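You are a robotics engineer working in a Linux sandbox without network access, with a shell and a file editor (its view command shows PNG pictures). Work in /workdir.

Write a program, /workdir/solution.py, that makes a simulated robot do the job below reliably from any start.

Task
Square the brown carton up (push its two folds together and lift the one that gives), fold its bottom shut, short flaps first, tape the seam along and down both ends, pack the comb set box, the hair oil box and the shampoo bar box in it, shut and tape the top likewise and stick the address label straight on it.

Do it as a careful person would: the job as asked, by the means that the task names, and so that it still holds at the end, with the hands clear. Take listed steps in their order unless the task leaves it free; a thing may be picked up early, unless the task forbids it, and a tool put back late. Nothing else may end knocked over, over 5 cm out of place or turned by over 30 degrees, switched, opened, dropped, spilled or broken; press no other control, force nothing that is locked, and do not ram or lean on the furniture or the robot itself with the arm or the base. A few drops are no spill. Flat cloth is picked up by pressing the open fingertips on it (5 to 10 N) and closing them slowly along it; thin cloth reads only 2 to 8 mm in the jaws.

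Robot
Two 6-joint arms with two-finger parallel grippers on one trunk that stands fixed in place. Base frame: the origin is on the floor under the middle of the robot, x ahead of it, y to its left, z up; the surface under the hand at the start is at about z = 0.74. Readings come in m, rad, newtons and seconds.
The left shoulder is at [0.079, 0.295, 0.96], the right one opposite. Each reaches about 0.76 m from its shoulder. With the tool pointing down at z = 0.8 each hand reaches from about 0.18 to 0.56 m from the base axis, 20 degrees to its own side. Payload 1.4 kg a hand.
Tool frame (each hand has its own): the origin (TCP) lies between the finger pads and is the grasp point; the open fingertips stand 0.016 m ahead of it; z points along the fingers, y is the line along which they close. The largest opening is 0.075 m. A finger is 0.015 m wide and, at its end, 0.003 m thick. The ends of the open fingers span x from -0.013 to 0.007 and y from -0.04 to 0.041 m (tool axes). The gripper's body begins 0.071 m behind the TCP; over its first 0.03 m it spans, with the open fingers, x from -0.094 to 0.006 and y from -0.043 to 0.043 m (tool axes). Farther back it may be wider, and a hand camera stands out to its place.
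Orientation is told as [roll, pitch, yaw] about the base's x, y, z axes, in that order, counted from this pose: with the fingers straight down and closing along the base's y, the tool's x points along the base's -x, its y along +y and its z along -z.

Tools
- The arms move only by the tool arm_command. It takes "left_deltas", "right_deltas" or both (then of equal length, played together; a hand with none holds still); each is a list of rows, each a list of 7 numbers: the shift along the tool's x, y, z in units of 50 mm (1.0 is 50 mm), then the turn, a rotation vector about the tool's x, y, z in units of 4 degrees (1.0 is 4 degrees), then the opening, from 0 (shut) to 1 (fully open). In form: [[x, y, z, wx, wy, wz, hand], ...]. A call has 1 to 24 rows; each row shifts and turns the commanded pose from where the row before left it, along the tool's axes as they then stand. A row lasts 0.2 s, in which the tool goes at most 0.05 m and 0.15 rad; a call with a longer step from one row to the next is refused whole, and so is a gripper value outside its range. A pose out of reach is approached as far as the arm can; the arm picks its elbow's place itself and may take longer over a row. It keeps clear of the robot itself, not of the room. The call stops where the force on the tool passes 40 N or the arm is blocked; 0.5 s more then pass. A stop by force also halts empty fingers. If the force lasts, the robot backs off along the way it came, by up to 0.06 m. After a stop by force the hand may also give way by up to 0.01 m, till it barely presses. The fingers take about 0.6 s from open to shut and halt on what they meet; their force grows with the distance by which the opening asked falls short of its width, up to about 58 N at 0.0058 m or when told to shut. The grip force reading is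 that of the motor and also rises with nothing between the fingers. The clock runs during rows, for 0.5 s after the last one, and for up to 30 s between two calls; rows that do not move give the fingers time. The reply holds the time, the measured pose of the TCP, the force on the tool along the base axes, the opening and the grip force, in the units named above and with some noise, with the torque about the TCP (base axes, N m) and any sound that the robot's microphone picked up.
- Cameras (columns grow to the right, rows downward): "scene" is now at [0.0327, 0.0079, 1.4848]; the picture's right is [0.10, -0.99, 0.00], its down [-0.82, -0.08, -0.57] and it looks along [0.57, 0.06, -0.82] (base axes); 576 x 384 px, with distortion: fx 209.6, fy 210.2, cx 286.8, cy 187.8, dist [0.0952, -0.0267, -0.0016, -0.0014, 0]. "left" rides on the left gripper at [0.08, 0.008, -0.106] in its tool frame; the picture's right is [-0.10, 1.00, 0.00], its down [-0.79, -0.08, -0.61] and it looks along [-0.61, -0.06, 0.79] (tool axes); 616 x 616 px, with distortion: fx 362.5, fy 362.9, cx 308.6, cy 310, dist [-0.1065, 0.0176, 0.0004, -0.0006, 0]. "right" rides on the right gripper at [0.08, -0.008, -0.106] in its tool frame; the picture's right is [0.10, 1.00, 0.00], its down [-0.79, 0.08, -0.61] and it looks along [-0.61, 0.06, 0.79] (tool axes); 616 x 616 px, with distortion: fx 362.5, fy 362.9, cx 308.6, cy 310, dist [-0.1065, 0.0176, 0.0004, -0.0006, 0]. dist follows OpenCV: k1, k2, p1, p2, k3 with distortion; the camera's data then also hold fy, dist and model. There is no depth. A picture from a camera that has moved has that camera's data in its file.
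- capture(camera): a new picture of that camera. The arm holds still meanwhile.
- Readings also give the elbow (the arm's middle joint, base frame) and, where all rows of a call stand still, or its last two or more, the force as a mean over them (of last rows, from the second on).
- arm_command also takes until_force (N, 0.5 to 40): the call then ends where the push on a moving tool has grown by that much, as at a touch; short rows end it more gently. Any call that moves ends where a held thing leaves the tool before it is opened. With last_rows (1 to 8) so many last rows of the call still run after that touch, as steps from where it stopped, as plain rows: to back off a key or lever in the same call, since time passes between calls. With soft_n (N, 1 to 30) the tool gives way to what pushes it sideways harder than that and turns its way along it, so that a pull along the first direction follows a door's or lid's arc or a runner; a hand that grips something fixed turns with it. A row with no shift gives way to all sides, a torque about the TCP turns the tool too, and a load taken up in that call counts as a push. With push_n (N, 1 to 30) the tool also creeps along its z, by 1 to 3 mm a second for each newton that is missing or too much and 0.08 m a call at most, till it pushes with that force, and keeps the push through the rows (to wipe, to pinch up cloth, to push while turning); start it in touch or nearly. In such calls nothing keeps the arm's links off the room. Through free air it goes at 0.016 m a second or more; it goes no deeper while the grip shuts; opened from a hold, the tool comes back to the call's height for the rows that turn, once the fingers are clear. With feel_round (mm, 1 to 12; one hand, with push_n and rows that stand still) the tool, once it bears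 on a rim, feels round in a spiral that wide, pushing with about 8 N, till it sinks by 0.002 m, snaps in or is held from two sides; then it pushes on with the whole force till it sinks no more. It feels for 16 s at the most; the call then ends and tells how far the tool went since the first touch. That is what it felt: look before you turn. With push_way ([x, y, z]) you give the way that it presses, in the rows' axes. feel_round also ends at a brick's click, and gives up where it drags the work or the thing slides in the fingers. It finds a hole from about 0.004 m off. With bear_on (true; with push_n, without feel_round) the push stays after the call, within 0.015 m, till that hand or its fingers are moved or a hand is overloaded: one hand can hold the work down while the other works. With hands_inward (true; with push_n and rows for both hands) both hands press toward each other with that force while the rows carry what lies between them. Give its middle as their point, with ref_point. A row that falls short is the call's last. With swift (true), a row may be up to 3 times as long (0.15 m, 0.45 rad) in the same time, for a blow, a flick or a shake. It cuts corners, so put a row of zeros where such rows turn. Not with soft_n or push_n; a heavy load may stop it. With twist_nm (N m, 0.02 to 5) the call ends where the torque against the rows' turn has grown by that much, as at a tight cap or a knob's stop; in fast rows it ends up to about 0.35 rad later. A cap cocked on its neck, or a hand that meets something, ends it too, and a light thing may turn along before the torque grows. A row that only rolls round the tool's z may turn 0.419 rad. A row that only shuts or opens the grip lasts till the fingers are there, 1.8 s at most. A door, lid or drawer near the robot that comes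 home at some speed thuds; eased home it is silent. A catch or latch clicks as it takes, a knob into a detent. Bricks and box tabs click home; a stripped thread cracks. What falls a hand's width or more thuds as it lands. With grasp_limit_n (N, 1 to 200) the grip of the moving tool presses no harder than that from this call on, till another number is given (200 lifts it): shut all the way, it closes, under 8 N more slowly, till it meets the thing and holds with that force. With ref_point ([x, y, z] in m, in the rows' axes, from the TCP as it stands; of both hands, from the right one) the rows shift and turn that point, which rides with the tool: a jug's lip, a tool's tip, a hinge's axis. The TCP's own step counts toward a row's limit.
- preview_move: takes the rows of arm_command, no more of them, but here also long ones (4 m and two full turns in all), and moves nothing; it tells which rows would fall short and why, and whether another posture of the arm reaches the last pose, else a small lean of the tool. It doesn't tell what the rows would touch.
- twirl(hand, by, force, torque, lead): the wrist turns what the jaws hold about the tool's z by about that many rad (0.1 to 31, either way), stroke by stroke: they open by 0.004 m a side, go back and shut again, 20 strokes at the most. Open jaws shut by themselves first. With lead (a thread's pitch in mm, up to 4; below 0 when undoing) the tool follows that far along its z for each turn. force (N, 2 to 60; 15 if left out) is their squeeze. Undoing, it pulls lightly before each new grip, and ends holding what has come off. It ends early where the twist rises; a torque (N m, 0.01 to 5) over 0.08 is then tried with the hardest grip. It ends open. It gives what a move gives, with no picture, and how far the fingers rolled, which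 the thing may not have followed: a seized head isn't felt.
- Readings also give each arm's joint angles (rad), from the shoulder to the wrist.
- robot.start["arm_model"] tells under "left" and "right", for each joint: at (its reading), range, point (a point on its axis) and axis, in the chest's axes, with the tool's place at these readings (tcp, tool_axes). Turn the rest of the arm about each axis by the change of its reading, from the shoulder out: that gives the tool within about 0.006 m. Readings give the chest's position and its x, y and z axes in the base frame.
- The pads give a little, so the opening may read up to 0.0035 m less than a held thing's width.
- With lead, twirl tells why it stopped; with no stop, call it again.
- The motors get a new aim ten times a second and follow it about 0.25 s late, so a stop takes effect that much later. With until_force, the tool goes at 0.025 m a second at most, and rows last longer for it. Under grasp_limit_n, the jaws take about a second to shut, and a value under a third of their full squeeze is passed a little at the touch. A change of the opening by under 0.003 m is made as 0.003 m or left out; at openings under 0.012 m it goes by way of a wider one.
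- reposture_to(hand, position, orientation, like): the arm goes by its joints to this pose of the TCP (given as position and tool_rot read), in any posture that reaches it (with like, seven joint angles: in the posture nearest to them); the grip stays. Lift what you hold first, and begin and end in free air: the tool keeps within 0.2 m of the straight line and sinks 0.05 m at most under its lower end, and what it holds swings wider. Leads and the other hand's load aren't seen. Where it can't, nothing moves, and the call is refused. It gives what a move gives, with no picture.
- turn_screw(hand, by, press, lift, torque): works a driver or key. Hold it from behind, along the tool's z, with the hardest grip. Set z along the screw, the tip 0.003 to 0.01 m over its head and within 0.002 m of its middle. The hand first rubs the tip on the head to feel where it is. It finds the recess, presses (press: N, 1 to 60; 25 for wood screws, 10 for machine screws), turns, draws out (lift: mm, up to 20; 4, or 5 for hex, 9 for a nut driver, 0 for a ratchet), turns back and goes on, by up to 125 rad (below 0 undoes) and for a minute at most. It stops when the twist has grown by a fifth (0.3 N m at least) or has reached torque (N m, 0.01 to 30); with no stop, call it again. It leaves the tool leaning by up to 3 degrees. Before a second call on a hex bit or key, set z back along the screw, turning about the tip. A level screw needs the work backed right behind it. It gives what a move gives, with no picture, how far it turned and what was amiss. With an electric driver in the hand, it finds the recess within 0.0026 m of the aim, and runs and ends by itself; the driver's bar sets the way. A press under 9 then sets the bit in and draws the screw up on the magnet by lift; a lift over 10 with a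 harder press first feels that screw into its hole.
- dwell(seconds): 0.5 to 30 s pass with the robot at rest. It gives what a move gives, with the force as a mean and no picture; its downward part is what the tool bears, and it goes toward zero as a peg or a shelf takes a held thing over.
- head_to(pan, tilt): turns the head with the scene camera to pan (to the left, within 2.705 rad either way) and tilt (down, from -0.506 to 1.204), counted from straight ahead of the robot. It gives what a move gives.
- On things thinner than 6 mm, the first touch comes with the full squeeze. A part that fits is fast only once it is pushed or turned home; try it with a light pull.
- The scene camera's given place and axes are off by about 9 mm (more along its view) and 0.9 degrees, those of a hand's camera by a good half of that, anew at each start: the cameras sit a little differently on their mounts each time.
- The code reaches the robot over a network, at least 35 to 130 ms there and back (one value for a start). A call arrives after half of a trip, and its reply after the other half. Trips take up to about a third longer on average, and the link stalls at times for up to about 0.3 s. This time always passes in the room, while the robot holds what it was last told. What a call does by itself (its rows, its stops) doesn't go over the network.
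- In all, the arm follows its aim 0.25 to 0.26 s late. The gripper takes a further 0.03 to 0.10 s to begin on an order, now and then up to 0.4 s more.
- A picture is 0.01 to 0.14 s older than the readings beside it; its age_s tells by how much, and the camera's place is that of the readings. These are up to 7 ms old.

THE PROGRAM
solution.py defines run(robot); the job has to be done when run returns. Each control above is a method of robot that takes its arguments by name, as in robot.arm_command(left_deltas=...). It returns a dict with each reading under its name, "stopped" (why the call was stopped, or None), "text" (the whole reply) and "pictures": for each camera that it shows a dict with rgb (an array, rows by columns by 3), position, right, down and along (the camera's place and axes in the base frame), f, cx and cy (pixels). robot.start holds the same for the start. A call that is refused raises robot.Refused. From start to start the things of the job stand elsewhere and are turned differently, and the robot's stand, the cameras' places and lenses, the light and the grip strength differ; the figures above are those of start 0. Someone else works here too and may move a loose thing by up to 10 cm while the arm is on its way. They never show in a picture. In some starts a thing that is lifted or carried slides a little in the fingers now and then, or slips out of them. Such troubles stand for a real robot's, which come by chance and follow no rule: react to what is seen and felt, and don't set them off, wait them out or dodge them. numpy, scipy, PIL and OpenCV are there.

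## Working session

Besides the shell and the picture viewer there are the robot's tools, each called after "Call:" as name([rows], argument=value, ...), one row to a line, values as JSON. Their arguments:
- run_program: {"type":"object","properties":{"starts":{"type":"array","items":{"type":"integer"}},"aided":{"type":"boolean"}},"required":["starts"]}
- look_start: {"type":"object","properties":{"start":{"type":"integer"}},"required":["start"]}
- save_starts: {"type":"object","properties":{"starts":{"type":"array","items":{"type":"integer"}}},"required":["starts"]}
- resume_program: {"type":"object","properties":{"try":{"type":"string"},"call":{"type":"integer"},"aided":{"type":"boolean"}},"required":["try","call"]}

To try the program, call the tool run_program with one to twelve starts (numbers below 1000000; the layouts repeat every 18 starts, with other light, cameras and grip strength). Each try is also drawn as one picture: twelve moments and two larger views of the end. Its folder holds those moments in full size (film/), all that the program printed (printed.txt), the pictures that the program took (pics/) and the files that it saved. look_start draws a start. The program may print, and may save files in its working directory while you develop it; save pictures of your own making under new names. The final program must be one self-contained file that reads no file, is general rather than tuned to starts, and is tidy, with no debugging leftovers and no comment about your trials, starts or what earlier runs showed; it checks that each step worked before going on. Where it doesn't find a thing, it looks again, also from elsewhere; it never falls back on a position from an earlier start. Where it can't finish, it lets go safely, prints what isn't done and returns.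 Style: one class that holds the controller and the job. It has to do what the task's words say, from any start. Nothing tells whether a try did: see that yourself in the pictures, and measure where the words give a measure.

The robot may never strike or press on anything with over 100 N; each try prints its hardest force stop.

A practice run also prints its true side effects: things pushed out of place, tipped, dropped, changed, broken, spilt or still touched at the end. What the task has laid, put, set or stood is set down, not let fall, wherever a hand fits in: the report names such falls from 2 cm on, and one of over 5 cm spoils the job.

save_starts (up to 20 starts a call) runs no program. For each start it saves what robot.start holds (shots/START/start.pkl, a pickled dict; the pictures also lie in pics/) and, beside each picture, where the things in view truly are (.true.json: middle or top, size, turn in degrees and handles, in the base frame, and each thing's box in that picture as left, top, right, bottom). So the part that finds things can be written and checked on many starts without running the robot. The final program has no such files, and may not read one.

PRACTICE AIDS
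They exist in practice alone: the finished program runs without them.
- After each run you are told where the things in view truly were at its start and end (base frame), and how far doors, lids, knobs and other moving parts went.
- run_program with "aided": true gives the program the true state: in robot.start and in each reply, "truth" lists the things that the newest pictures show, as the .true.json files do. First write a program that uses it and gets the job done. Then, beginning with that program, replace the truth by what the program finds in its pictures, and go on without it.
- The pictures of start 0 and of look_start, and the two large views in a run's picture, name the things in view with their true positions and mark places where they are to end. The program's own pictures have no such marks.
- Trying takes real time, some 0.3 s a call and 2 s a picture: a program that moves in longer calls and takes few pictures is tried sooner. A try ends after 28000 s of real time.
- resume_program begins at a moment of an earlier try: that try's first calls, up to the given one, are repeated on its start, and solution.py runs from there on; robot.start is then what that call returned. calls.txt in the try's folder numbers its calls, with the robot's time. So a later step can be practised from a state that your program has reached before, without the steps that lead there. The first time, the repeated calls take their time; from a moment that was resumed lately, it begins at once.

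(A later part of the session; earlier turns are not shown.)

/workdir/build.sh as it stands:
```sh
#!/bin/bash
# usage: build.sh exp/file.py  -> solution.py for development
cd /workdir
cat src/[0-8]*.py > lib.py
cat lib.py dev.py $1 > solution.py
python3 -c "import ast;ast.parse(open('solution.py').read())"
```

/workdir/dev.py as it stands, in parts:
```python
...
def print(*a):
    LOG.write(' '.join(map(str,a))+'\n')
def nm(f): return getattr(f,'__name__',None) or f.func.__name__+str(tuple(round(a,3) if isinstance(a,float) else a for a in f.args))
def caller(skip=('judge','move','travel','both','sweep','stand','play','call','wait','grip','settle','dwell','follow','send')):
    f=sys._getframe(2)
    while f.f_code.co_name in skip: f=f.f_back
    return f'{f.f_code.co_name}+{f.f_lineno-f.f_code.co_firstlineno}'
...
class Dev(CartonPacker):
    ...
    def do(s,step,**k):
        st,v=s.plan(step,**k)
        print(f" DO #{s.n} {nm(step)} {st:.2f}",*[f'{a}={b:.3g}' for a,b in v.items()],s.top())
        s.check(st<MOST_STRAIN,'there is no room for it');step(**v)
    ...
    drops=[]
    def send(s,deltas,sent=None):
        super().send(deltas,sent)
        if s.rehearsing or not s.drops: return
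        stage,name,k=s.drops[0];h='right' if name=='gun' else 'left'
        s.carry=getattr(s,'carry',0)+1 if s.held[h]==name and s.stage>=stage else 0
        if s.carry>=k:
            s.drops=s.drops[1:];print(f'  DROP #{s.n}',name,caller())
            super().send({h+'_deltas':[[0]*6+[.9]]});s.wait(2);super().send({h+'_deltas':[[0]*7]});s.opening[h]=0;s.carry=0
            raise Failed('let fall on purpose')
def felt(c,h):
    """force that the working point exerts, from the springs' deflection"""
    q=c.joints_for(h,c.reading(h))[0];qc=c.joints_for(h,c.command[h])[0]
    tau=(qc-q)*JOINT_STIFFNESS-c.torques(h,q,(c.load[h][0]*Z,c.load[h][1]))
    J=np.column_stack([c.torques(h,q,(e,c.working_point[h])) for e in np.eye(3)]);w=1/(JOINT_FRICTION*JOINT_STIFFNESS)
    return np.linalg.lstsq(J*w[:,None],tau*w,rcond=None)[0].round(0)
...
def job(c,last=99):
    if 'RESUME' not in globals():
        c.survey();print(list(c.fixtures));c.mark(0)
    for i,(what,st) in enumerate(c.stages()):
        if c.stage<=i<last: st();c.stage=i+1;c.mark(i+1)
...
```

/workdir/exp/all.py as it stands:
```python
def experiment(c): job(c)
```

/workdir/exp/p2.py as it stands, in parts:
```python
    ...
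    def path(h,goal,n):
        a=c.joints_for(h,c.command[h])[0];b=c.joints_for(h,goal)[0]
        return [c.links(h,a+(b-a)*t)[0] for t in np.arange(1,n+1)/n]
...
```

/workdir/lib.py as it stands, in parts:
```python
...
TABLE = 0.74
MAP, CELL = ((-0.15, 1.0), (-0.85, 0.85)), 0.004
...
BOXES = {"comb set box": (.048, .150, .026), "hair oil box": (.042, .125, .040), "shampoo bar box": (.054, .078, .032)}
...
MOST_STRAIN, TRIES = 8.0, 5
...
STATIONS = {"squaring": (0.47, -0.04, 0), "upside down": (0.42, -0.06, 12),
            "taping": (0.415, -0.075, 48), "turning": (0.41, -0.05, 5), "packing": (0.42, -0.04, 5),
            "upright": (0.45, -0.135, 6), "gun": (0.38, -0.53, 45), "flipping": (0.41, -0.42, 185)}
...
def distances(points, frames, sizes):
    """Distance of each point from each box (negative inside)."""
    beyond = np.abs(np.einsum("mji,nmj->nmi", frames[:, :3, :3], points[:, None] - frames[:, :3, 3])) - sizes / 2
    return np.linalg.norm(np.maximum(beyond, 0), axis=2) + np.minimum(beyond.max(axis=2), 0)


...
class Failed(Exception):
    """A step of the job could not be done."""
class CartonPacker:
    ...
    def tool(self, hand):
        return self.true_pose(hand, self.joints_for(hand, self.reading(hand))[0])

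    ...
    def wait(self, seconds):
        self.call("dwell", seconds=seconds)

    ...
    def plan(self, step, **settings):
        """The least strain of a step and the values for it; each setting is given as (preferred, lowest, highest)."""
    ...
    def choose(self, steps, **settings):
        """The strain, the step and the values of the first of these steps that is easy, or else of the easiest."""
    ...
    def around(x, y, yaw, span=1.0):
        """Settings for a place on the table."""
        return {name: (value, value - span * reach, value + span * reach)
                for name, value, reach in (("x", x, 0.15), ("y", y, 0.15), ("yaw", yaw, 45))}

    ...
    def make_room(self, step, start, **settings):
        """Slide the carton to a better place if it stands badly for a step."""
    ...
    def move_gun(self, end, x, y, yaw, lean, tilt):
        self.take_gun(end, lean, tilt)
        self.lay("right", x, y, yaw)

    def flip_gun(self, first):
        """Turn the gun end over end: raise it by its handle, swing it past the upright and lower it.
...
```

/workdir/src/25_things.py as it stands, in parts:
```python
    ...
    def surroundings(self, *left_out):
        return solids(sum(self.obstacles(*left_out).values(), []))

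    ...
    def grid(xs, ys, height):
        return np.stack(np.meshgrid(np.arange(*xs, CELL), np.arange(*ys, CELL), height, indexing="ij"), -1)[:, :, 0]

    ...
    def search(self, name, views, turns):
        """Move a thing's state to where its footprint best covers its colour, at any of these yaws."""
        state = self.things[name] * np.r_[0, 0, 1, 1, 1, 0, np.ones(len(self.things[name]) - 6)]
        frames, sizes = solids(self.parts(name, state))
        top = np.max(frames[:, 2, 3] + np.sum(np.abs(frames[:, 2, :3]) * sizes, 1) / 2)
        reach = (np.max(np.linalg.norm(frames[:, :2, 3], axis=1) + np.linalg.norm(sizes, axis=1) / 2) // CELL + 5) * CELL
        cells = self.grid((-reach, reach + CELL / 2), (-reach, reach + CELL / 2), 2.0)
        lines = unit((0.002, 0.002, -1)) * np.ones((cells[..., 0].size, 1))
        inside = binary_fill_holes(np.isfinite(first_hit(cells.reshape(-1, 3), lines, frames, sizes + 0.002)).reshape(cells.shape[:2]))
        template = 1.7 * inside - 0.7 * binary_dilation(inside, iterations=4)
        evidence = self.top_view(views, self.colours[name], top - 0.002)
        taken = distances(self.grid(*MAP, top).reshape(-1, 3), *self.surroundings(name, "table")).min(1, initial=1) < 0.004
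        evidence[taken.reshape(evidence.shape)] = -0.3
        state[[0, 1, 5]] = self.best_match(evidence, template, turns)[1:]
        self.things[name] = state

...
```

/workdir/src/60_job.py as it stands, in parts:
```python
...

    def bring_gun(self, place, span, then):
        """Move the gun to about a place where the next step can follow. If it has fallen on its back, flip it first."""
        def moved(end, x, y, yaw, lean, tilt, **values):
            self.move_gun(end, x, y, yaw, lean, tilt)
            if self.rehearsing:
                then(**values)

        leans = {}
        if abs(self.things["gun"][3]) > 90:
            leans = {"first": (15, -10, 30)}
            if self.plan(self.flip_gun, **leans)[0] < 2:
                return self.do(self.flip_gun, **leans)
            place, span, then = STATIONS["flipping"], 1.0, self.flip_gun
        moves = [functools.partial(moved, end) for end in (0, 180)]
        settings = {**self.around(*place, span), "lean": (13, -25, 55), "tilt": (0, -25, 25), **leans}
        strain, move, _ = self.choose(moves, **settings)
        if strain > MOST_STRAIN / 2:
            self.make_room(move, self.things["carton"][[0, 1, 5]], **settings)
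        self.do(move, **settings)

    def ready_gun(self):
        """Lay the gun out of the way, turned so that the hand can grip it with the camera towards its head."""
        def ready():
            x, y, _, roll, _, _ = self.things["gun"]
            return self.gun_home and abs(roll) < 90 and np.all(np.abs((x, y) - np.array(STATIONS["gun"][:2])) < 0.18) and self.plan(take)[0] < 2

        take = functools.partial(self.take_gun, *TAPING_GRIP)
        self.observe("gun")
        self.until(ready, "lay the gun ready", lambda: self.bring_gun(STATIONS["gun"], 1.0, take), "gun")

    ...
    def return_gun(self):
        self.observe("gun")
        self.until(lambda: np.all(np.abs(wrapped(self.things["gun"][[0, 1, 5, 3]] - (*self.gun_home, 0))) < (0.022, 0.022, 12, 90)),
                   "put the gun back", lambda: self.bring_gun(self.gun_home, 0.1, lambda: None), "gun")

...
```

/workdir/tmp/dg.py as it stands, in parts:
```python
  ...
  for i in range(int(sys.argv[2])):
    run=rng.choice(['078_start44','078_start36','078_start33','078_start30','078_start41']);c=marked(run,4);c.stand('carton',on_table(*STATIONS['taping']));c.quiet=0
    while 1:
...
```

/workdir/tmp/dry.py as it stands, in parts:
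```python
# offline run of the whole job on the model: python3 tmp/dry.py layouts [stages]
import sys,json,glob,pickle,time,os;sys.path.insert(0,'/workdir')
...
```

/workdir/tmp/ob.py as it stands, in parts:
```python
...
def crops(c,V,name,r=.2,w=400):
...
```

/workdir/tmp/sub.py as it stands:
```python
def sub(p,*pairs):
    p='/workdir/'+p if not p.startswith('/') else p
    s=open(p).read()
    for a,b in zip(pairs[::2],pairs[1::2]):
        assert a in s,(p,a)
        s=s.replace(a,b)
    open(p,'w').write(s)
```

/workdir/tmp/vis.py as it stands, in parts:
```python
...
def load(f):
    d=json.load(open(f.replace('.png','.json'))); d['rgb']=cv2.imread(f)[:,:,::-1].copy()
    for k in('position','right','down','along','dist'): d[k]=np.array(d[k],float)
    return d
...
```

View /workdir/tmp/m.png

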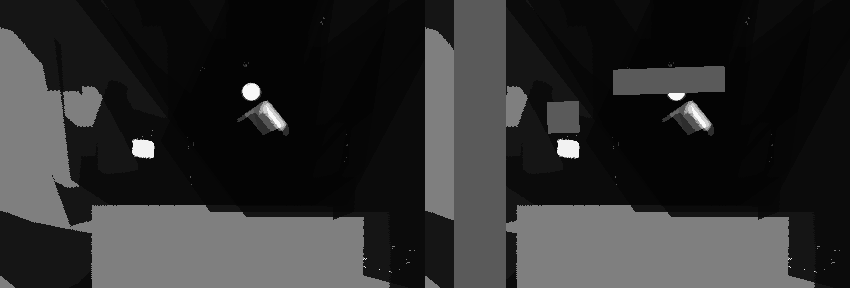

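```bash
cd /workdir && python3 - <<'E'
import sys;sys.path.insert(0,'tmp')
from sub import sub
sub('src/25_things.py','''        taken = distances(self.grid(*MAP, top).reshape(-1, 3), *self.surroundings(name, "table")).min(1, initial=1) < 0.004
''','''        taken = distances(self.grid(*MAP, TABLE + 0.02).reshape(-1, 3), *self.surroundings(name, *self.fixtures)).min(1, initial=1) < 0.004
''')
s=open('src/60_job.py').read()
a=s.index('    def bring_gun(');b=s.index('    def ready_gun(')
s=s[:a]+'''    def bring_gun(self, place, span, then=None):
        """Move the gun to about a place where the next step can follow, or at least nearer to it.

        If it has fallen on its back, it is flipped first.
        """
        def moved(end, then, to_x, to_y, to_yaw, lean, tilt, **values):
            self.move_gun(end, to_x, to_y, to_yaw, lean, tilt)
            if self.rehearsing and then:
                then(**values)

        leans = {}
        if abs(self.things["gun"][3]) > 90:
            leans = {"first": (15, -10, 30)}
            if self.plan(self.flip_gun, **leans)[0] < 2:
                return self.do(self.flip_gun, **leans)
            place, span, then = STATIONS["flipping"], 1.0, self.flip_gun
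        for span, then in ((span, then), (1.2, None)):
            settings = {"to_" + name: setting for name, setting in self.around(*place, span).items()}
            settings.update(leans, lean=(13, -25, 55), tilt=(0, -25, 25))
            strain, move, _ = self.choose([functools.partial(moved, end, then) for end in (0, 180)], **settings)
            if strain < MOST_STRAIN / 2:
                break
        else:
            self.make_room(move, self.things["carton"][[0, 1, 5]], **settings)
        self.do(move, **settings)

'''+s[b:]
s=s.replace('self.bring_gun(self.gun_home, 0.1, lambda: None)','self.bring_gun(self.gun_home, 0.1)')
open('src/60_job.py','w').write(s)
sub('tmp/dry.py',"isinstance(a,float) else a for a","isinstance(a,float) else getattr(a,'__name__','then') if callable(a) else a for a")
sub('dev.py',"isinstance(a,float) else a for a","isinstance(a,float) else getattr(a,'__name__','then') if callable(a) else a for a")
sub('tmp/dg.py',"c.quiet=0","c.quiet=.3")
E
./build.sh exp/all.py;  (timeout 570 python3 -u tmp/dg.py 0 16 2>&1 | cut -c1-200 | tail -70) > /tmp/a.txt & (timeout 570 python3 -u tmp/dg.py 1 16 2>&1 | cut -c1-200 | tail -70) > /tmp/b.txt; wait; cat /tmp/a.txt /tmp/b.txt | tr -s ' ' | tr '\n' '|' | sed 's/|078/\n078/g'
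```

```text
078_start41 [ 0.434 -0.486 0.797 180. 0. -174.05 ]| flipdry 0.64 {'first': 25.0} gun-cloth 4=0.6@flip_gun+13 0s| flip () {'first': 25} [ 0.434 -0.486 -174.05 ]| 1s
078_start44 [ 0.558 -0.43 0.797 180. 0. 159.161]| flip () {'first': 15} [ 0.369 -0.415 -163.59 ]| 17s
078_start36 [ 0.383 -0.28 0.74 0. 0. 153.776]| 1s
078_start36 [ 0.646 -0.325 0.74 0. 0. -26.918]| 0s
078_start33 [ 0.639 -0.46 0.797 180. 0. 82.445]| flip () {'first': 21} [ 0.403 -0.428 -168.598]| 11s
078_start41 [ 0.65 -0.495 0.797 180. 0. 130.91 ]| station moved(180, None) 5.04 [ 0.406 -0.08 48.719] 3s| moved(180, None) 5.02 {'to_x': 0.41, 'to_y': -0.422, 'to_yaw': 184.0, 'first': 14.0, 'lean': 35.0, 'tilt': -25.0} right-gun=4.4@grip_gun+8 right-reach=0.6@take_gun+5 1s| flipdry 1.54 {'first': 15.0} right-body=1.5@flip_gun+18 0s| flip () {'first': 15} [ 0.41 -0.422 -175.619]| 13s
078_start44 [ 0.638 -0.477 0.797 180. 0. 122.874]| flip () {'first': 16} [ 0.412 -0.394 -163.81 ]| 22s
078_start30 [ 0.457 -0.349 0.74 0. 0. 167.782]| 1s
078_start44 [ 0.389 -0.399 0.74 0. 0. 31.004]| 0s
078_start36 [ 0.601 -0.304 0.797 180. 0. -76.168]| flip () {'first': 21} [ 0.409 -0.421 -169.176]| 11s
078_start33 [ 0.395 -0.358 0.74 0. 0. 147.585]| 0s
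078_start41 [ 0.605 -0.355 0.797 180. 0. 118.729]| flip () {'first': 21} [ 0.402 -0.423 -165.439]| 6s
078_start44 [ 0.435 -0.254 0.74 0. 0. 159.769]| moved(180, 'then') 2.36 {'to_x': 0.301, 'to_y': -0.464, 'to_yaw': 47.0, 'lean': 9.0, 'tilt': -12.0} right-carton=2.4@take_gun+5 2s| 5s
078_start30 [ 0.508 -0.379 0.797 180. 0. 178.17 ]| flip () {'first': 21} [ 0.403 -0.418 -166.717]| 5s
078_start41 [ 0.617 -0.413 0.797 180. 0. -129.151]| flip () {'first': 16} [ 0.394 -0.428 -167.385]| 10s
078_start30 [ 0.513 -0.317 0.797 180. 0. -147.983]| flip () {'first': 21} [ 0.416 -0.436 -168.071]| 4s
078_start33 [ 0.645 -0.45 0.797 180. 0. 161.514]| station moved(180, None) 20.35 [ 0.42 -0.075 47.017] 2s| moved(180, None) 28.92 {'to_x': 0.415, 'to_y': -0.416, 'to_yaw': 187.0, 'first': 15.0, 'lean': 55.0, 'tilt': 25.0} right-gun=28.7@grip_gun+8 right-table=0.2@lay+12 1s| flipdry 1.58 {'first': 16.0} right-body=1.6@flip_gun+18 1s| flip () {'first': 16} [ 0.415 -0.416 -173.182]| 13s
078_start36 [ 0.392 -0.359 0.74 0. 0. -106.756]| 3s
078_start33 [ 0.583 -0.402 0.797 180. 0. -5.331]| moved(0, 'flipdry') 1.08 {'to_x': 0.332, 'to_y': -0.474, 'to_yaw': 212.0, 'first': 15.0, 'lean': 0.441, 'tilt': -14.0} right-reach=1.1@flip_gun+18 4s| flipdry 1.08 {'first': 15.0} right-reach=1.1@flip_gun+18 0s| flip () {'first': 15} [ 0.332 -0.474 -147.852]| 12s
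078_start36 [ 0.436 -0.444 0.797 180. 0. 169.173]| flip () {'first': 21} [ 0.408 -0.427 -168.758]| 6s
078_start33 [ 0.534 -0.409 0.797 180. 0. 122.357]| flip () {'first': 21} [ 0.414 -0.434 -170.257]| 6s
078_start41 [ 0.397 -0.331 0.74 0. 0. 142.098]| 1s
078_start30 [ 0.369 -0.211 0.797 180. 0. -120.777]| station moved(0, None) 12.15 [ 0.328 0.016 41.324] right-reach=9.2@grip_gun+9 carton-table=1.8@slide_standing+11 carton-gun=0.8@slide_standing+9 carton-comb set box=0.4@slide_standing+11 18s| slide_standing 2.86 {'x': 0.326, 'y': 0.017, 'yaw': 42.0, 'left': 1.0, 'right': 48.0} carton-table=1.9@slide_standing+11 carton-gun=0.7@slide_standing+9 carton-comb set box=0.2@slide_standing+9 2s| moved(0, None) 9.21 {'to_x': 0.412, 'to_y': -0.428, 'to_yaw': 212.0, 'first': 15.0, 'lean': -8.0, 'tilt': -25.0} right-reach=9.1@grip_gun+9 1s| flip () {'first': 24} [ 0.412 -0.428 -147.669]| 30s
078_start41 [ 0.383 -0.278 0.797 180. 0. -43.047]| flip () {'first': 16} [ 0.406 -0.419 -168.175]| 9s
078_start33 [ 0.553 -0.349 0.74 0. 0. 132.235]| 3s
078_start30 [ 0.373 -0.41 0.74 0. 0. 94.726]| 0s
078_start36 [ 0.39 -0.368 0.74 0. 0. -28.468]| 0s
078_start30 [ 0.447 -0.39 0.74 0. 0. 27.612]| 0s
078_start44 [ 0.507 -0.225 0.74 0. 0. -73.798]| slide [ 0.367 0.065 38.406]| 11s
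078_start44 [ 0.577 -0.434 0.797 180. 0. -38.703]| moved(0, 'flipdry') 1.62 {'to_x': 0.311, 'to_y': -0.43, 'to_yaw': 221.0, 'first': 6.0, 'lean': 9.0, 'tilt': -5.0} right-reach=1.6@flip_gun+18 10s| flipdry 1.70 {'first': 6.0} right-reach=1.7@flip_gun+16 1s| flip () {'first': 6} [ 0.311 -0.43 -139.321]| 24s
078_start44 [ 0.355 -0.327 0.797 180. 0. 169.775]| flip () {'first': 15} [ 0.361 -0.424 -164.549]| 13s
078_start30 [ 0.582 -0.345 0.74 0. 0. -104.659]| 0s|
```

```bash
cd /workdir && python3 - <<'E'
import json
K=[round(json.load(open(f'/workdir/runs/080_start{n}/pics/000_scene.json'))['position'][0]*1e4)+round(json.load(open(f'/workdir/runs/080_start{n}/pics/000_scene.json'))['position'][1]*1e4)*10000 for n in (43,46,48,51)]
print(K,json.load(open(f'/workdir/runs/080_start43/pics/000_scene.json'))['position'])
open('exp/drops.py','w').write(f'''
def experiment(c):
    p=c.robot.start['pictures']['scene']['position'];key=round(p[0]*1e4)+round(p[1]*1e4)*10000
    if key not in {K}:
        r=np.random.default_rng(abs(key));box=int(r.integers(3));c.drops=sorted([(int(r.choice([4,10])),'gun',int(r.choice([2,3,5,9,14,18,24,30]))),(6+box,list(BOXES)[box],int(r.integers(1,4)))])
    print('DROPS',c.drops)
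    job(c)
''')
E
./build.sh exp/drops.py; timeout 550 python3 tmp/fake2.py 2>&1 | tail -5; grep -E "DROP|MARK|CRASH|FAILED|Trouble" /tmp/fake/log.txt | cut -c1-150 | tail -32
```

```text
[740381, 1560232, 2050282, 1840240] [0.0381, 0.0074, 1.4912]
DROPS [(7, 'hair oil box', 3), (10, 'gun', 2)]
=== MARK 0 at call 5 t=0 cpu=0
CRASH Traceback (most recent call last):
```

```bash
cd /workdir && tail -20 /tmp/fake/log.txt | cut -c1-200; cat tmp/fake2.py
```

```text
    try: super().observe(name)
         ~~~~~~~~~~~~~~~^^^^^^
  File "/workdir/solution.py", line 1141, in observe
    self.withdraw(target, post)
    ~~~~~~~~~~~~~^^^^^^^^^^^^^^
  File "/workdir/solution.py", line 1053, in withdraw
    self.travel(h, self.lookout(h, target, np.array(LOOKOUTS[post]) * (1, SIDE[h], 1)), FULL_OPENING)
    ~~~~~~~~~~~^^^^^^^^^^^^^^^^^^^^^^^^^^^^^^^^^^^^^^^^^^^^^^^^^^^^^^^^^^^^^^^^^^^^^^^^^^^^^^^^^^^^^^
  File "/workdir/solution.py", line 562, in travel
    stops = self.way(hand, goal, narrow)
  File "/workdir/solution.py", line 518, in way
    other, boxes, ends = HANDS[hand == "left"], self.surroundings(), (self.aim[hand], goal)
                                                ~~~~~~~~~~~~~~~~~^^
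  File "/workdir/solution.py", line 788, in surroundings
    return solids(sum(self.obstacles(*left_out).values(), []))
  File "/workdir/solution.py", line 168, in solids
    return np.array([b[0] for b in boxes]).reshape(-1, 4, 4), np.array([b[1] for b in boxes], float).reshape(-1, 3)
                                                              ~~~~~~~~^^^^^^^^^^^^^^^^^^^^^^^^^^^^^^
ValueError: setting an array element with a sequence. The requested array has an inhomogeneous shape after 1 dimensions. The detected shape was (31,) + inhomogeneous part.

# smoke test of solution.py's dev wrapper + perception calls on a kinematic dummy
import sys;sys.argv=['x','16']
src=open('/workdir/tmp/fake.py').read().replace("g['Dev'].verbose=False; g['Dev'].strict=False","""
def take_in(s):
    s.move(**{h: [(f, .075) for f in s.by_joints(h, s.motor_angles(h, s.aim[h]), np.radians(g['REST']))] for h in g['HANDS']})
    s.balance(s.looks(*g['CAMERAS']));s.__dict__.update(pickle.load(open('/workdir/tmp/lay_16.pkl','rb')));s.seen={};s.leaflet=0;s.last_seen={n:(s.stance,x) for n,x in s.things.items()}
g['CartonPacker'].survey=take_in
old=g['CartonPacker'].locate
def locate(s,n,v):
    b=s.things[n];old(s,n,v);s.things[n]=b;return .9
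g['CartonPacker'].locate=locate
op=g['CartonPacker'].packed_share;ot=g['CartonPacker'].tape_is_on
g['CartonPacker'].packed_share=lambda s,n:op(s,n)+1
g['CartonPacker'].tape_is_on=lambda s:ot(s) or True
pl=g['CartonPacker'].pin_lip
def pin(s,lip):
    if s.rehearsing: return pl(s,lip)
    try: pl(s,lip)
    except g['Failed']: pass
g['CartonPacker'].pin_lip=pin
oc=g['CartonPacker'].check
g['CartonPacker'].check=lambda s,c,m:oc(s,c or 'fingers' in m or 'jams' in m or 'roller' in m or 'between' in m,m)
""").replace("s.st['text']='time_s'","s.st['text']='time_s';s.st['stopped']=None")
exec(src)
```

```bash
cd /workdir && sed -i "s/s.seen={};s.leaflet=0;/s.things.update({k:np.r_[s.things[k][:6],v] for k,v in g['BOXES'].items()});/" tmp/fake2.py && timeout 570 python3 tmp/fake2.py 2>&1 | tail -5; grep -E "DROP|MARK|CRASH|FAILED|Trouble" /tmp/fake/log.txt | cut -c1-150 | tail -32; tail -5 /tmp/fake/log.txt | cut -c1-200
```

```text
DROPS [(7, 'hair oil box', 3), (10, 'gun', 2)]
=== MARK 0 at call 5 t=0 cpu=0
=== MARK 1 at call 36 t=0 cpu=1
=== MARK 2 at call 86 t=0 cpu=26
=== MARK 3 at call 106 t=0 cpu=27
=== MARK 4 at call 221 t=0 cpu=35
=== MARK 5 at call 339 t=0 cpu=43
=== MARK 6 at call 379 t=0 cpu=50
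=== MARK 7 at call 423 t=0 cpu=53
  DROP #445 hair oil box stow_box+15
Trouble in trying to pack the hair oil box: let fall on purpose.
=== MARK 8 at call 469 t=0 cpu=56
=== MARK 9 at call 508 t=0 cpu=59
=== MARK 10 at call 642 t=0 cpu=88
  DROP #679 gun tape_seam+21
=== MARK 11 at call 758 t=0 cpu=100
=== MARK 12 at call 789 t=0 cpu=101
=== MARK 13 at call 841 t=0 cpu=103
       .#828 press_label+6 r miss [3. 0. 7.] F [ 0. -0.  0.] w 0
       .#829 press_label+7 r miss [3. 0. 7.] F [ 0. -0.  0.] w 0
  SEE #835 p214 carton q [0.9] [ 0.43  -0.089] 48.3 [90. 90. 92. 90. 92.] TRUE W=2  off [ 83. -36.] 40.3 tilt 0
  SEE #841 p217 label q [0.9] [ 0.454 -0.063] -41.7  off [-109. -241.] -38.7 tilt 0
=== MARK 13 at call 841 t=0 cpu=103
```

```bash
cd /workdir && python3 - <<'E'
s=open('dev.py').read()
a=s.index('    def send(s,deltas,sent=None):');b=s.index('def felt(')
s=s[:a]+'''    def send(s,deltas,sent=None):
        if s.rehearsing or not s.drops or not sent: return super().send(deltas,sent)
        stage,name,k=s.drops[0];h='right' if name=='gun' else 'left'
        s.carry=getattr(s,'carry',0)+(h in sent) if s.held[h]==name and s.stage>=stage else 0
        if s.carry<k: return super().send(deltas,sent)
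        n=max(1,int(len(sent[h])*(.3+.7*((s.n*.618)%1))));super().send({a:r[:n] for a,r in deltas.items()})
        for a in sent: s.opening[a],s.push[a],s.command[a]=sent[a][n-1];s.aim[a]=s.tool(a)
        s.drops=s.drops[1:];print(f'  DROP #{s.n}',name,caller(),n,len(sent[h]),s.aim[h][:3,3])
        super().send({h+'_deltas':[[0]*6+[.9]]});s.wait(2);super().send({h+'_deltas':[[0]*7]});s.opening[h]=0;s.carry=0;s.state={**s.state,'stopped':'dropped'}
        raise Failed('let fall on purpose')
'''+s[b:]
open('dev.py','w').write(s)
E
sed -i 's/\[2,3,5,9,14,18,24,30\]/[2,2,3,4,7,10,14,18]/; s/int(r.integers(1,4))/int(r.choice([2,2,2,3]))/' exp/drops.py; ./build.sh exp/drops.py; timeout 570 python3 tmp/fake2.py 2>&1 | tail -5; grep -E "DROP|MARK 13|CRASH|FAILED|Trouble" /tmp/fake/log.txt | cut -c1-150 | tail -32
```

```text
DROPS [(7, 'hair oil box', 3), (10, 'gun', 2)]
  DROP #446 hair oil box stow_box+16 3 10 [ 0.373 -0.125  0.947]
Trouble in trying to pack the hair oil box: let fall on purpose.
  DROP #688 gun tape_seam+26 16 24 [ 0.531 -0.492  0.92 ]
Trouble in trying to tape the seam: let fall on purpose.
=== MARK 13 at call 803 t=0 cpu=127
```

Call:
run_program(starts=[43,46,48,51,20,21,23,24,25,26,27,29], aided=true)

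```text
start 43: the program ran to its end; ended at 1498 s after 1005 calls; force stops 0; side effects: none; picture: runs/088_start43/film.png
truly, at the start (base frame, m): brown carton middle [0.488, -0.05, 0.742], turned -95.0 degrees; comb set box middle [0.385, 0.272, 0.753], turned 90.0 degrees; brown carton inside top [0.443, -0.046, 0.828], turned -95.0 degrees; hair oil box middle [0.479, 0.207, 0.76], turned -88.0 degrees; shampoo bar box middle [0.558, 0.168, 0.756], turned -73.0 degrees; address label middle [0.649, 0.185, 0.815], turned -90.0 degrees; brown carton front bottom flap middle [0.394, -0.043, 0.742], turned to 0.0 degrees (shut 90.0, open 0.0); brown carton left bottom flap middle [0.401, -0.008, 0.749], turned to 0.0 degrees (shut 90.0, open 0.0); brown carton back bottom flap middle [0.381, -0.212, 0.752], turned to 0.0 degrees (shut 90.0, open 0.0); brown carton left wall middle [0.491, -0.015, 0.749], turned to 2.0 degrees (shut 90.0, open 0.0); brown carton back wall middle [0.474, -0.219, 0.752], turned to 178.0 degrees (shut 90.0, open 0.0); label feeder middle [0.675, 0.185, 0.777], turned -90.0 degrees; brown carton left top flap middle [0.58, -0.022, 0.749], turned to 0.0 degrees (shut 90.0, open 0.0); brown carton front top flap middle [0.581, -0.057, 0.742], turned to 0.0 degrees (shut 90.0, open 0.0); brown carton back top flap middle [0.568, -0.227, 0.752], turned to 0.0 degrees (shut 90.0, open 0.0)
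truly, at the end (base frame, m): brown carton middle [0.498, -0.022, 0.792], turned -43.0 degrees; address label middle [0.467, -0.063, 0.845], turned -134.0 degrees; brown carton back top flap middle [0.414, -0.122, 0.843], turned to 90.2 degrees (shut 90.0, open 0.0); brown carton back wall middle [0.384, -0.153, 0.792], turned to 92.3 degrees (shut 90.0, open 0.0); brown carton left top flap middle [0.385, -0.032, 0.834], turned to 96.9 degrees (shut 90.0, open 0.0); brown carton right top flap middle [0.498, -0.142, 0.839], turned to 89.9 degrees (shut 90.0, open 0.0); brown carton front top flap middle [0.469, -0.053, 0.843], turned to 90.2 degrees (shut 90.0, open 0.0); brown carton left wall middle [0.352, -0.004, 0.792], turned to 87.7 degrees (shut 90.0, open 0.0); brown carton back bottom flap middle [0.414, -0.122, 0.742], turned to 90.0 degrees (shut 90.0, open 0.0); brown carton right wall middle [0.53, -0.171, 0.792], turned to 87.7 degrees (shut 90.0, open 0.0); red tape gun middle [0.522, -0.428, 0.769], turned -6.0 degrees
truly, parts that move: brown carton front bottom flap turns from 90 (shut) to 0 (open) degrees: 0 at the start, 0 to 90.7 on the way, 90 at the end; brown carton left bottom flap turns from 90 (shut) to 0 (open) degrees: 0 at the start, -0.5 to 161.7 on the way, 89.7 at the end; brown carton back bottom flap turns from 90 (shut) to 0 (open) degrees: 0 at the start, -10.8 to 90.4 on the way, 90 at the end; brown carton left wall turns from 90 (shut) to 0 (open) degrees: 2 at the start, 2 to 133.8 on the way, 87.7 at the end; brown carton back wall turns from 90 (shut) to 0 (open) degrees: 178 at the start, 46.2 to 178 on the way, 92.3 at the end; brown carton left top flap turns from 90 (shut) to 0 (open) degrees: 0 at the start, -2.9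 to 160.2 on the way, 96.9 at the end; brown carton front top flap turns from 90 (shut) to 0 (open) degrees: 0 at the start, -3.8 to 90.2 on the way, 90.2 at the end; brown carton back top flap turns from 90 (shut) to 0 (open) degrees: 0 at the start, -0.5 to 90.3 on the way, 90.2 at the end

start 46: the program ran to its end; ended at 2135 s after 1320 calls; force stops 0; side effects: none; picture: runs/088_start46/film.png
truly, at the start (base frame, m): brown carton middle [0.337, -0.001, 0.742], turned -95.0 degrees; comb set box middle [0.232, 0.249, 0.753], turned 87.0 degrees; brown carton inside top [0.293, 0.003, 0.828], turned -95.0 degrees; hair oil box middle [0.345, 0.321, 0.76], turned 55.0 degrees; shampoo bar box middle [0.377, 0.18, 0.756], turned -90.0 degrees; address label middle [0.501, 0.229, 0.815], turned -91.0 degrees; brown carton front bottom flap middle [0.244, 0.007, 0.742], turned to 0.0 degrees (shut 90.0, open 0.0); brown carton left bottom flap middle [0.251, 0.042, 0.749], turned to 0.0 degrees (shut 90.0, open 0.0); brown carton back bottom flap middle [0.229, -0.162, 0.752], turned to 0.0 degrees (shut 90.0, open 0.0); brown carton left wall middle [0.34, 0.034, 0.749], turned to 2.0 degrees (shut 90.0, open 0.0); brown carton back wall middle [0.323, -0.17, 0.752], turned to 178.0 degrees (shut 90.0, open 0.0); brown carton front top flap middle [0.431, -0.009, 0.742], turned to 0.0 degrees (shut 90.0, open 0.0); brown carton left top flap middle [0.43, 0.026, 0.749], turned to 0.0 degrees (shut 90.0, open 0.0); brown carton back top flap middle [0.416, -0.178, 0.752], turned to 0.0 degrees (shut 90.0, open 0.0); label feeder middle [0.527, 0.229, 0.777], turned -91.0 degrees; red tape gun middle [0.386, -0.396, 0.769], turned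 28.0 degrees
truly, at the end (base frame, m): brown carton middle [0.489, -0.095, 0.792], turned -52.0 degrees; address label middle [0.449, -0.135, 0.845], turned -143.0 degrees; brown carton back top flap middle [0.39, -0.18, 0.843], turned to 90.2 degrees (shut 90.0, open 0.0); brown carton back wall middle [0.356, -0.207, 0.792], turned to 92.2 degrees (shut 90.0, open 0.0); brown carton left top flap middle [0.375, -0.088, 0.835], turned to 94.9 degrees (shut 90.0, open 0.0); brown carton right top flap middle [0.47, -0.214, 0.839], turned to 89.9 degrees (shut 90.0, open 0.0); brown carton front top flap middle [0.455, -0.121, 0.843], turned to 90.2 degrees (shut 90.0, open 0.0); red tape gun middle [0.394, -0.398, 0.769], turned 26.0 degrees; brown carton back bottom flap middle [0.39, -0.18, 0.742], turned to 90.0 degrees (shut 90.0, open 0.0); brown carton left wall middle [0.347, -0.055, 0.792], turned to 87.8 degrees (shut 90.0, open 0.0); brown carton right wall middle [0.498, -0.247, 0.792], turned to 87.8 degrees (shut 90.0, open 0.0); brown carton front bottom flap middle [0.455, -0.121, 0.742], turned to 90.0 degrees (shut 90.0, open 0.0); label feeder middle [0.525, 0.231, 0.777], turned -93.0 degrees
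truly, parts that move: brown carton front bottom flap turns from 90 (shut) to 0 (open) degrees: 0 at the start, 0 to 90.6 on the way, 90 at the end; brown carton left bottom flap turns from 90 (shut) to 0 (open) degrees: 0 at the start, 0 to 160.3 on the way, 89.9 at the end; brown carton back bottom flap turns from 90 (shut) to 0 (open) degrees: 0 at the start, -11.5 to 90.2 on the way, 90 at the end; brown carton left wall turns from 90 (shut) to 0 (open) degrees: 2 at the start, 2 to 134.4 on the way, 87.8 at the end; brown carton back wall turns from 90 (shut) to 0 (open) degrees: 178 at the start, 45.6 to 178 on the way, 92.2 at the end; brown carton front top flap turns from 90 (shut) to 0 (open) degrees: 0 at the start, -8.7 to 90.2 on the way, 90.2 at the end; brown carton left top flap turns from 90 (shut) to 0 (open) degrees: 0 at the start, -0.6 to 157 on the way, 94.9 at the end; brown carton back top flap turns from 90 (shut) to 0 (open) degrees: 0 at the start, -0.6 to 90.3 on the way, 90.2 at the end

start 48: the program ran to its end; ended at 1442 s after 964 calls; force stops 0; side effects: none; picture: runs/088_start48/film.png
truly, at the start (base frame, m): brown carton middle [0.49, -0.001, 0.742], turned -99.0 degrees; comb set box middle [0.343, 0.225, 0.753], turned 102.0 degrees; brown carton inside top [0.446, 0.007, 0.828], turned -99.0 degrees; hair oil box middle [0.425, 0.255, 0.76], turned -90.0 degrees; shampoo bar box middle [0.504, 0.261, 0.756], turned -101.0 degrees; address label middle [0.607, 0.243, 0.815], turned -79.0 degrees; brown carton front bottom flap middle [0.398, 0.014, 0.742], turned to 0.0 degrees (shut 90.0, open 0.0); brown carton left bottom flap middle [0.407, 0.048, 0.749], turned to 0.0 degrees (shut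 90.0, open 0.0); brown carton back bottom flap middle [0.371, -0.153, 0.752], turned to 0.0 degrees (shut 90.0, open 0.0); brown carton left wall middle [0.496, 0.034, 0.749], turned to 2.0 degrees (shut 90.0, open 0.0); brown carton back wall middle [0.463, -0.168, 0.752], turned to 178.0 degrees (shut 90.0, open 0.0); label feeder middle [0.633, 0.248, 0.777], turned -79.0 degrees; brown carton left top flap middle [0.585, 0.02, 0.749], turned to 0.0 degrees (shut 90.0, open 0.0); brown carton front top flap middle [0.583, -0.016, 0.742], turned to 0.0 degrees (shut 90.0, open 0.0); brown carton back top flap middle [0.556, -0.183, 0.752], turned to 0.0 degrees (shut 90.0, open 0.0); red tape gun middle [0.462, -0.373, 0.769], turned 9.0 degrees
truly, at the end (base frame, m): brown carton middle [0.499, -0.012, 0.792], turned -43.0 degrees; address label middle [0.466, -0.053, 0.845], turned -133.0 degrees; brown carton back top flap middle [0.414, -0.112, 0.843], turned to 90.2 degrees (shut 90.0, open 0.0); brown carton back wall middle [0.385, -0.143, 0.792], turned to 92.3 degrees (shut 90.0, open 0.0); brown carton left top flap middle [0.385, -0.022, 0.834], turned to 97.4 degrees (shut 90.0, open 0.0); brown carton right top flap middle [0.498, -0.133, 0.839], turned to 89.9 degrees (shut 90.0, open 0.0); brown carton left wall middle [0.353, 0.006, 0.792], turned to 87.7 degrees (shut 90.0, open 0.0); brown carton front top flap middle [0.47, -0.044, 0.843], turned to 90.1 degrees (shut 90.0, open 0.0); brown carton back bottom flap middle [0.414, -0.112, 0.742], turned to 90.0 degrees (shut 90.0, open 0.0); red tape gun middle [0.47, -0.378, 0.769], turned 8.0 degrees; brown carton right wall middle [0.531, -0.161, 0.792], turned to 87.7 degrees (shut 90.0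, open 0.0)
truly, parts that move: brown carton front bottom flap turns from 90 (shut) to 0 (open) degrees: 0 at the start, 0 to 90.6 on the way, 90 at the end; brown carton left bottom flap turns from 90 (shut) to 0 (open) degrees: 0 at the start, -0.5 to 160.4 on the way, 89.7 at the end; brown carton back bottom flap turns from 90 (shut) to 0 (open) degrees: 0 at the start, -11.6 to 90.1 on the way, 90 at the end; brown carton left wall turns from 90 (shut) to 0 (open) degrees: 2 at the start, 2 to 133 on the way, 87.7 at the end; brown carton back wall turns from 90 (shut) to 0 (open) degrees: 178 at the start, 47 to 178 on the way, 92.3 at the end; brown carton left top flap turns from 90 (shut) to 0 (open) degrees: 0 at the start, 0 to 161.1 on the way, 97.4 at the end; brown carton front top flap turns from 90 (shut) to 0 (open) degrees: 0 at the start, -7.1 to 90.1 on the way, 90.1 at the end; brown carton back top flap turns from 90 (shut) to 0 (open) degrees: 0 at the start, -0.5 to 90.3 on the way, 90.2 at the end

start 51: the program ran to its end; ended at 1526 s after 1038 calls; force stops 0; side effects: none; picture: runs/088_start51/film.png
truly, at the start (base frame, m): brown carton middle [0.347, 0.016, 0.742], turned -80.0 degrees; comb set box middle [0.25, 0.243, 0.753], turned -84.0 degrees; brown carton inside top [0.303, 0.008, 0.828], turned -80.0 degrees; hair oil box middle [0.327, 0.26, 0.76], turned -97.0 degrees; shampoo bar box middle [0.41, 0.23, 0.756], turned -99.0 degrees; address label middle [0.51, 0.25, 0.815], turned -90.0 degrees; brown carton front bottom flap middle [0.254, 0.0, 0.742], turned to 0.0 degrees (shut 90.0, open 0.0); brown carton left bottom flap middle [0.252, 0.035, 0.749], turned to 0.0 degrees (shut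 90.0, open 0.0); brown carton left wall middle [0.341, 0.051, 0.749], turned to 2.0 degrees (shut 90.0, open 0.0); brown carton back bottom flap middle [0.283, -0.167, 0.752], turned to 0.0 degrees (shut 90.0, open 0.0); brown carton back wall middle [0.376, -0.151, 0.752], turned to 178.0 degrees (shut 90.0, open 0.0); brown carton left top flap middle [0.429, 0.066, 0.749], turned to 0.0 degrees (shut 90.0, open 0.0); brown carton front top flap middle [0.439, 0.032, 0.742], turned to 0.0 degrees (shut 90.0, open 0.0); brown carton back top flap middle [0.468, -0.135, 0.752], turned to 0.0 degrees (shut 90.0, open 0.0); label feeder middle [0.536, 0.25, 0.777], turned -90.0 degrees; red tape gun middle [0.382, -0.348, 0.769], turned -3.0 degrees
truly, at the end (base frame, m): brown carton middle [0.488, -0.026, 0.792], turned -44.0 degrees; address label middle [0.455, -0.071, 0.845], turned -134.0 degrees; brown carton back top flap middle [0.403, -0.125, 0.843], turned to 90.2 degrees (shut 90.0, open 0.0); brown carton back wall middle [0.374, -0.157, 0.792], turned to 92.3 degrees (shut 90.0, open 0.0); brown carton left top flap middle [0.375, -0.036, 0.836], turned to 94.7 degrees (shut 90.0, open 0.0); red tape gun middle [0.387, -0.351, 0.769], turned -3.0 degrees; brown carton right top flap middle [0.487, -0.147, 0.839], turned to 90.0 degrees (shut 90.0, open 0.0); brown carton front top flap middle [0.459, -0.058, 0.843], turned to 90.3 degrees (shut 90.0, open 0.0); brown carton back bottom flap middle [0.403, -0.125, 0.742], turned to 90.0 degrees (shut 90.0, open 0.0); brown carton left wall middle [0.342, -0.008, 0.792], turned to 87.7 degrees (shut 90.0, open 0.0); brown carton right wall middle [0.519, -0.175, 0.792], turned to 87.7 degrees (shut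 90.0, open 0.0); label feeder middle [0.534, 0.252, 0.777], turned -91.0 degrees
truly, parts that move: brown carton front bottom flap turns from 90 (shut) to 0 (open) degrees: 0 at the start, 0 to 90.6 on the way, 90.1 at the end; brown carton left bottom flap turns from 90 (shut) to 0 (open) degrees: 0 at the start, 0 to 161.3 on the way, 89.7 at the end; brown carton left wall turns from 90 (shut) to 0 (open) degrees: 2 at the start, 2 to 134 on the way, 87.7 at the end; brown carton back bottom flap turns from 90 (shut) to 0 (open) degrees: 0 at the start, -11.4 to 90.4 on the way, 90 at the end; brown carton back wall turns from 90 (shut) to 0 (open) degrees: 178 at the start, 46 to 178 on the way, 92.3 at the end; brown carton left top flap turns from 90 (shut) to 0 (open) degrees: 0 at the start, 0 to 156.7 on the way, 94.7 at the end; brown carton front top flap turns from 90 (shut) to 0 (open) degrees: 0 at the start, -1.1 to 90.3 on the way, 90.3 at the end; brown carton back top flap turns from 90 (shut) to 0 (open) degrees: 0 at the start, 0 to 90.3 on the way, 90.2 at the end

start 20: the program ran to its end; ended at 1406 s after 829 calls; force stops 0; side effects: none; picture: runs/088_start20/film.png
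truly, at the start (base frame, m): brown carton middle [0.424, -0.039, 0.742], turned -78.0 degrees; comb set box middle [0.336, 0.202, 0.753], turned -88.0 degrees; brown carton inside top [0.38, -0.048, 0.828], turned -78.0 degrees; hair oil box middle [0.43, 0.223, 0.76], turned -88.0 degrees; shampoo bar box middle [0.511, 0.222, 0.756], turned -78.0 degrees; address label middle [0.595, 0.255, 0.815], turned -91.0 degrees; brown carton left bottom flap middle [0.328, -0.023, 0.749], turned to 0.0 degrees (shut 90.0, open 0.0); brown carton front bottom flap middle [0.332, -0.058, 0.742], turned to 0.0 degrees (shut 90.0, open 0.0); brown carton left wall middle [0.416, -0.005, 0.749], turned to 2.0 degrees (shut 90.0, open 0.0); brown carton back bottom flap middle [0.367, -0.225, 0.752], turned to 0.0 degrees (shut 90.0, open 0.0); brown carton back wall middle [0.459, -0.205, 0.752], turned to 178.0 degrees (shut 90.0, open 0.0); brown carton left top flap middle [0.504, 0.014, 0.749], turned to 0.0 degrees (shut 90.0, open 0.0); brown carton front top flap middle [0.515, -0.019, 0.742], turned to 0.0 degrees (shut 90.0, open 0.0); label feeder middle [0.621, 0.254, 0.777], turned -91.0 degrees; brown carton back top flap middle [0.551, -0.185, 0.752], turned to 0.0 degrees (shut 90.0, open 0.0); red tape gun middle [0.463, -0.389, 0.769], turned 5.0 degrees
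truly, at the end (base frame, m): brown carton middle [0.357, -0.145, 0.876], turned -47.0 degrees; comb set box middle [0.336, 0.202, 0.753], turned -88.0 degrees; brown carton inside top [0.42, -0.086, 0.921], turned -47.0 degrees; hair oil box middle [0.43, 0.223, 0.76], turned -88.0 degrees; shampoo bar box middle [0.511, 0.222, 0.756], turned -78.0 degrees; address label middle [0.595, 0.255, 0.815], turned -91.0 degrees; brown carton front bottom flap middle [0.382, -0.121, 0.953], turned to 53.6 degrees (shut 90.0, open 0.0); brown carton left bottom flap middle [0.367, -0.032, 0.918], turned to 96.5 degrees (shut 90.0, open 0.0); brown carton right bottom flap middle [0.478, -0.144, 0.918], turned to 96.5 degrees (shut 90.0, open 0.0); brown carton left wall middle [0.339, 0.001, 0.876], turned to 87.7 degrees (shut 90.0, open 0.0); brown carton front top flap middle [0.358, -0.145, 0.783], turned to 1.2 degrees (shut 90.0, open 0.0); brown carton back bottom flap middle [0.462, -0.054, 0.953], turned to 53.5 degrees (shut 90.0, open 0.0); brown carton right wall middle [0.506, -0.176, 0.876], turned to 87.7 degrees (shut 90.0, open 0.0); brown carton left top flap middle [0.339, 0.001, 0.787], turned to -0.0 degrees (shut 90.0, open 0.0); brown carton back wall middle [0.488, -0.031, 0.876], turned to 92.3 degrees (shut 90.0, open 0.0); brown carton right top flap middle [0.505, -0.176, 0.787], turned to 1.1 degrees (shut 90.0, open 0.0)
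truly, parts that move: brown carton left bottom flap turns from 90 (shut) to 0 (open) degrees: 0 at the start, -0.3 to 159.4 on the way, 96.5 at the end; brown carton front bottom flap turns from 90 (shut) to 0 (open) degrees: 0 at the start, 0 to 90.6 on the way, 53.6 at the end; brown carton left wall turns from 90 (shut) to 0 (open) degrees: 2 at the start, 2 to 135 on the way, 87.7 at the end; brown carton back bottom flap turns from 90 (shut) to 0 (open) degrees: 0 at the start, -9.9 to 90.4 on the way, 53.5 at the end; brown carton back wall turns from 90 (shut) to 0 (open) degrees: 178 at the start, 45 to 178 on the way, 92.3 at the end; brown carton left top flap turns from 90 (shut) to 0 (open) degrees: 0 at the start, 0 to 0 on the way, -0 at the end; brown carton front top flap turns from 90 (shut) to 0 (open) degrees: 0 at the start, -0.4 to 2.3 on the way, 1.2 at the end; brown carton back top flap turns from 90 (shut) to 0 (open) degrees: 0 at the start, 0 to 2.3 on the way, 0.6 at the end

start 21: the program ran to its end; ended at 1098 s after 709 calls; force stops 0; side effects: gift comb was dropped, not set down; comb set box was let fall 8 cm into its place; picture: runs/088_start21/film.png
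truly, at the start (base frame, m): brown carton middle [0.501, -0.043, 0.742], turned -104.0 degrees; comb set box middle [0.345, 0.205, 0.753], turned -90.0 degrees; brown carton inside top [0.457, -0.032, 0.828], turned -104.0 degrees; hair oil box middle [0.412, 0.267, 0.76], turned -85.0 degrees; shampoo bar box middle [0.505, 0.205, 0.756], turned -90.0 degrees; address label middle [0.599, 0.205, 0.815], turned -90.0 degrees; brown carton front bottom flap middle [0.41, -0.02, 0.742], turned to 0.0 degrees (shut 90.0, open 0.0); brown carton left bottom flap middle [0.422, 0.013, 0.749], turned to 0.0 degrees (shut 90.0, open 0.0); brown carton back bottom flap middle [0.368, -0.185, 0.752], turned to 0.0 degrees (shut 90.0, open 0.0); brown carton right bottom flap middle [0.364, -0.22, 0.745], turned to -0.0 degrees (shut 90.0, open 0.0); brown carton left wall middle [0.509, -0.008, 0.749], turned to 2.0 degrees (shut 90.0, open 0.0); brown carton back wall middle [0.459, -0.207, 0.752], turned to 178.0 degrees (shut 90.0, open 0.0); label feeder middle [0.625, 0.205, 0.777], turned -90.0 degrees; brown carton left top flap middle [0.596, -0.03, 0.749], turned to 0.0 degrees (shut 90.0, open 0.0); brown carton front top flap middle [0.592, -0.065, 0.742], turned to 0.0 degrees (shut 90.0, open 0.0); brown carton back top flap middle [0.55, -0.23, 0.752], turned to 0.0 degrees (shut 90.0, open 0.0)
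truly, at the end (base frame, m): brown carton middle [0.493, -0.057, 0.792], turned -90.0 degrees; comb set box middle [0.483, 0.012, 0.941], turned -90.0 degrees; brown carton inside top [0.406, -0.058, 0.748], turned -90.0 degrees; hair oil box middle [0.412, 0.267, 0.76], turned -85.0 degrees; shampoo bar box middle [0.505, 0.205, 0.756], turned -90.0 degrees; address label middle [0.599, 0.205, 0.815], turned -90.0 degrees; brown carton right top flap middle [0.407, -0.183, 0.882], turned to -0.0 degrees (shut 90.0, open 0.0); brown carton back top flap middle [0.32, -0.065, 0.886], turned to 1.2 degrees (shut 90.0, open 0.0); brown carton left top flap middle [0.405, 0.061, 0.882], turned to 0.0 degrees (shut 90.0, open 0.0); brown carton right wall middle [0.407, -0.183, 0.792], turned to 87.8 degrees (shut 90.0, open 0.0); brown carton back wall middle [0.319, -0.065, 0.792], turned to 92.2 degrees (shut 90.0, open 0.0); brown carton left wall middle [0.405, 0.061, 0.792], turned to 87.8 degrees (shut 90.0, open 0.0); brown carton right bottom flap middle [0.405, -0.14, 0.748], turned to 93.4 degrees (shut 90.0, open 0.0); brown carton front top flap middle [0.492, -0.057, 0.886], turned to 0.5 degrees (shut 90.0, open 0.0); brown carton back bottom flap middle [0.362, -0.064, 0.742], turned to 90.3 degrees (shut 90.0, open 0.0); red tape gun middle [0.39, -0.519, 0.769], turned 46.0 degrees
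truly, parts that move: brown carton front bottom flap turns from 90 (shut) to 0 (open) degrees: 0 at the start, 0 to 90.6 on the way, 90.4 at the end; brown carton left bottom flap turns from 90 (shut) to 0 (open) degrees: 0 at the start, -1.3 to 159.9 on the way, 93.8 at the end; brown carton back bottom flap turns from 90 (shut) to 0 (open) degrees: 0 at the start, -11.2 to 90.4 on the way, 90.3 at the end; brown carton right bottom flap turns from 90 (shut) to 0 (open) degrees: -0 at the start, -0 to 158.6 on the way, 93.4 at the end; brown carton left wall turns from 90 (shut) to 0 (open) degrees: 2 at the start, 2 to 133.5 on the way, 87.8 at the end; brown carton back wall turns from 90 (shut) to 0 (open) degrees: 178 at the start, 46.5 to 178 on the way, 92.2 at the end; brown carton left top flap turns from 90 (shut) to 0 (open) degrees: 0 at the start, 0 to 0 on the way, 0 at the end; brown carton front top flap turns from 90 (shut) to 0 (open) degrees: 0 at the start, -5.5 to 2.2 on the way, 0.5 at the end

start 23: the program ran to its end; ended at 1057 s after 643 calls; force stops 0; side effects: none; picture: runs/088_start23/film.png
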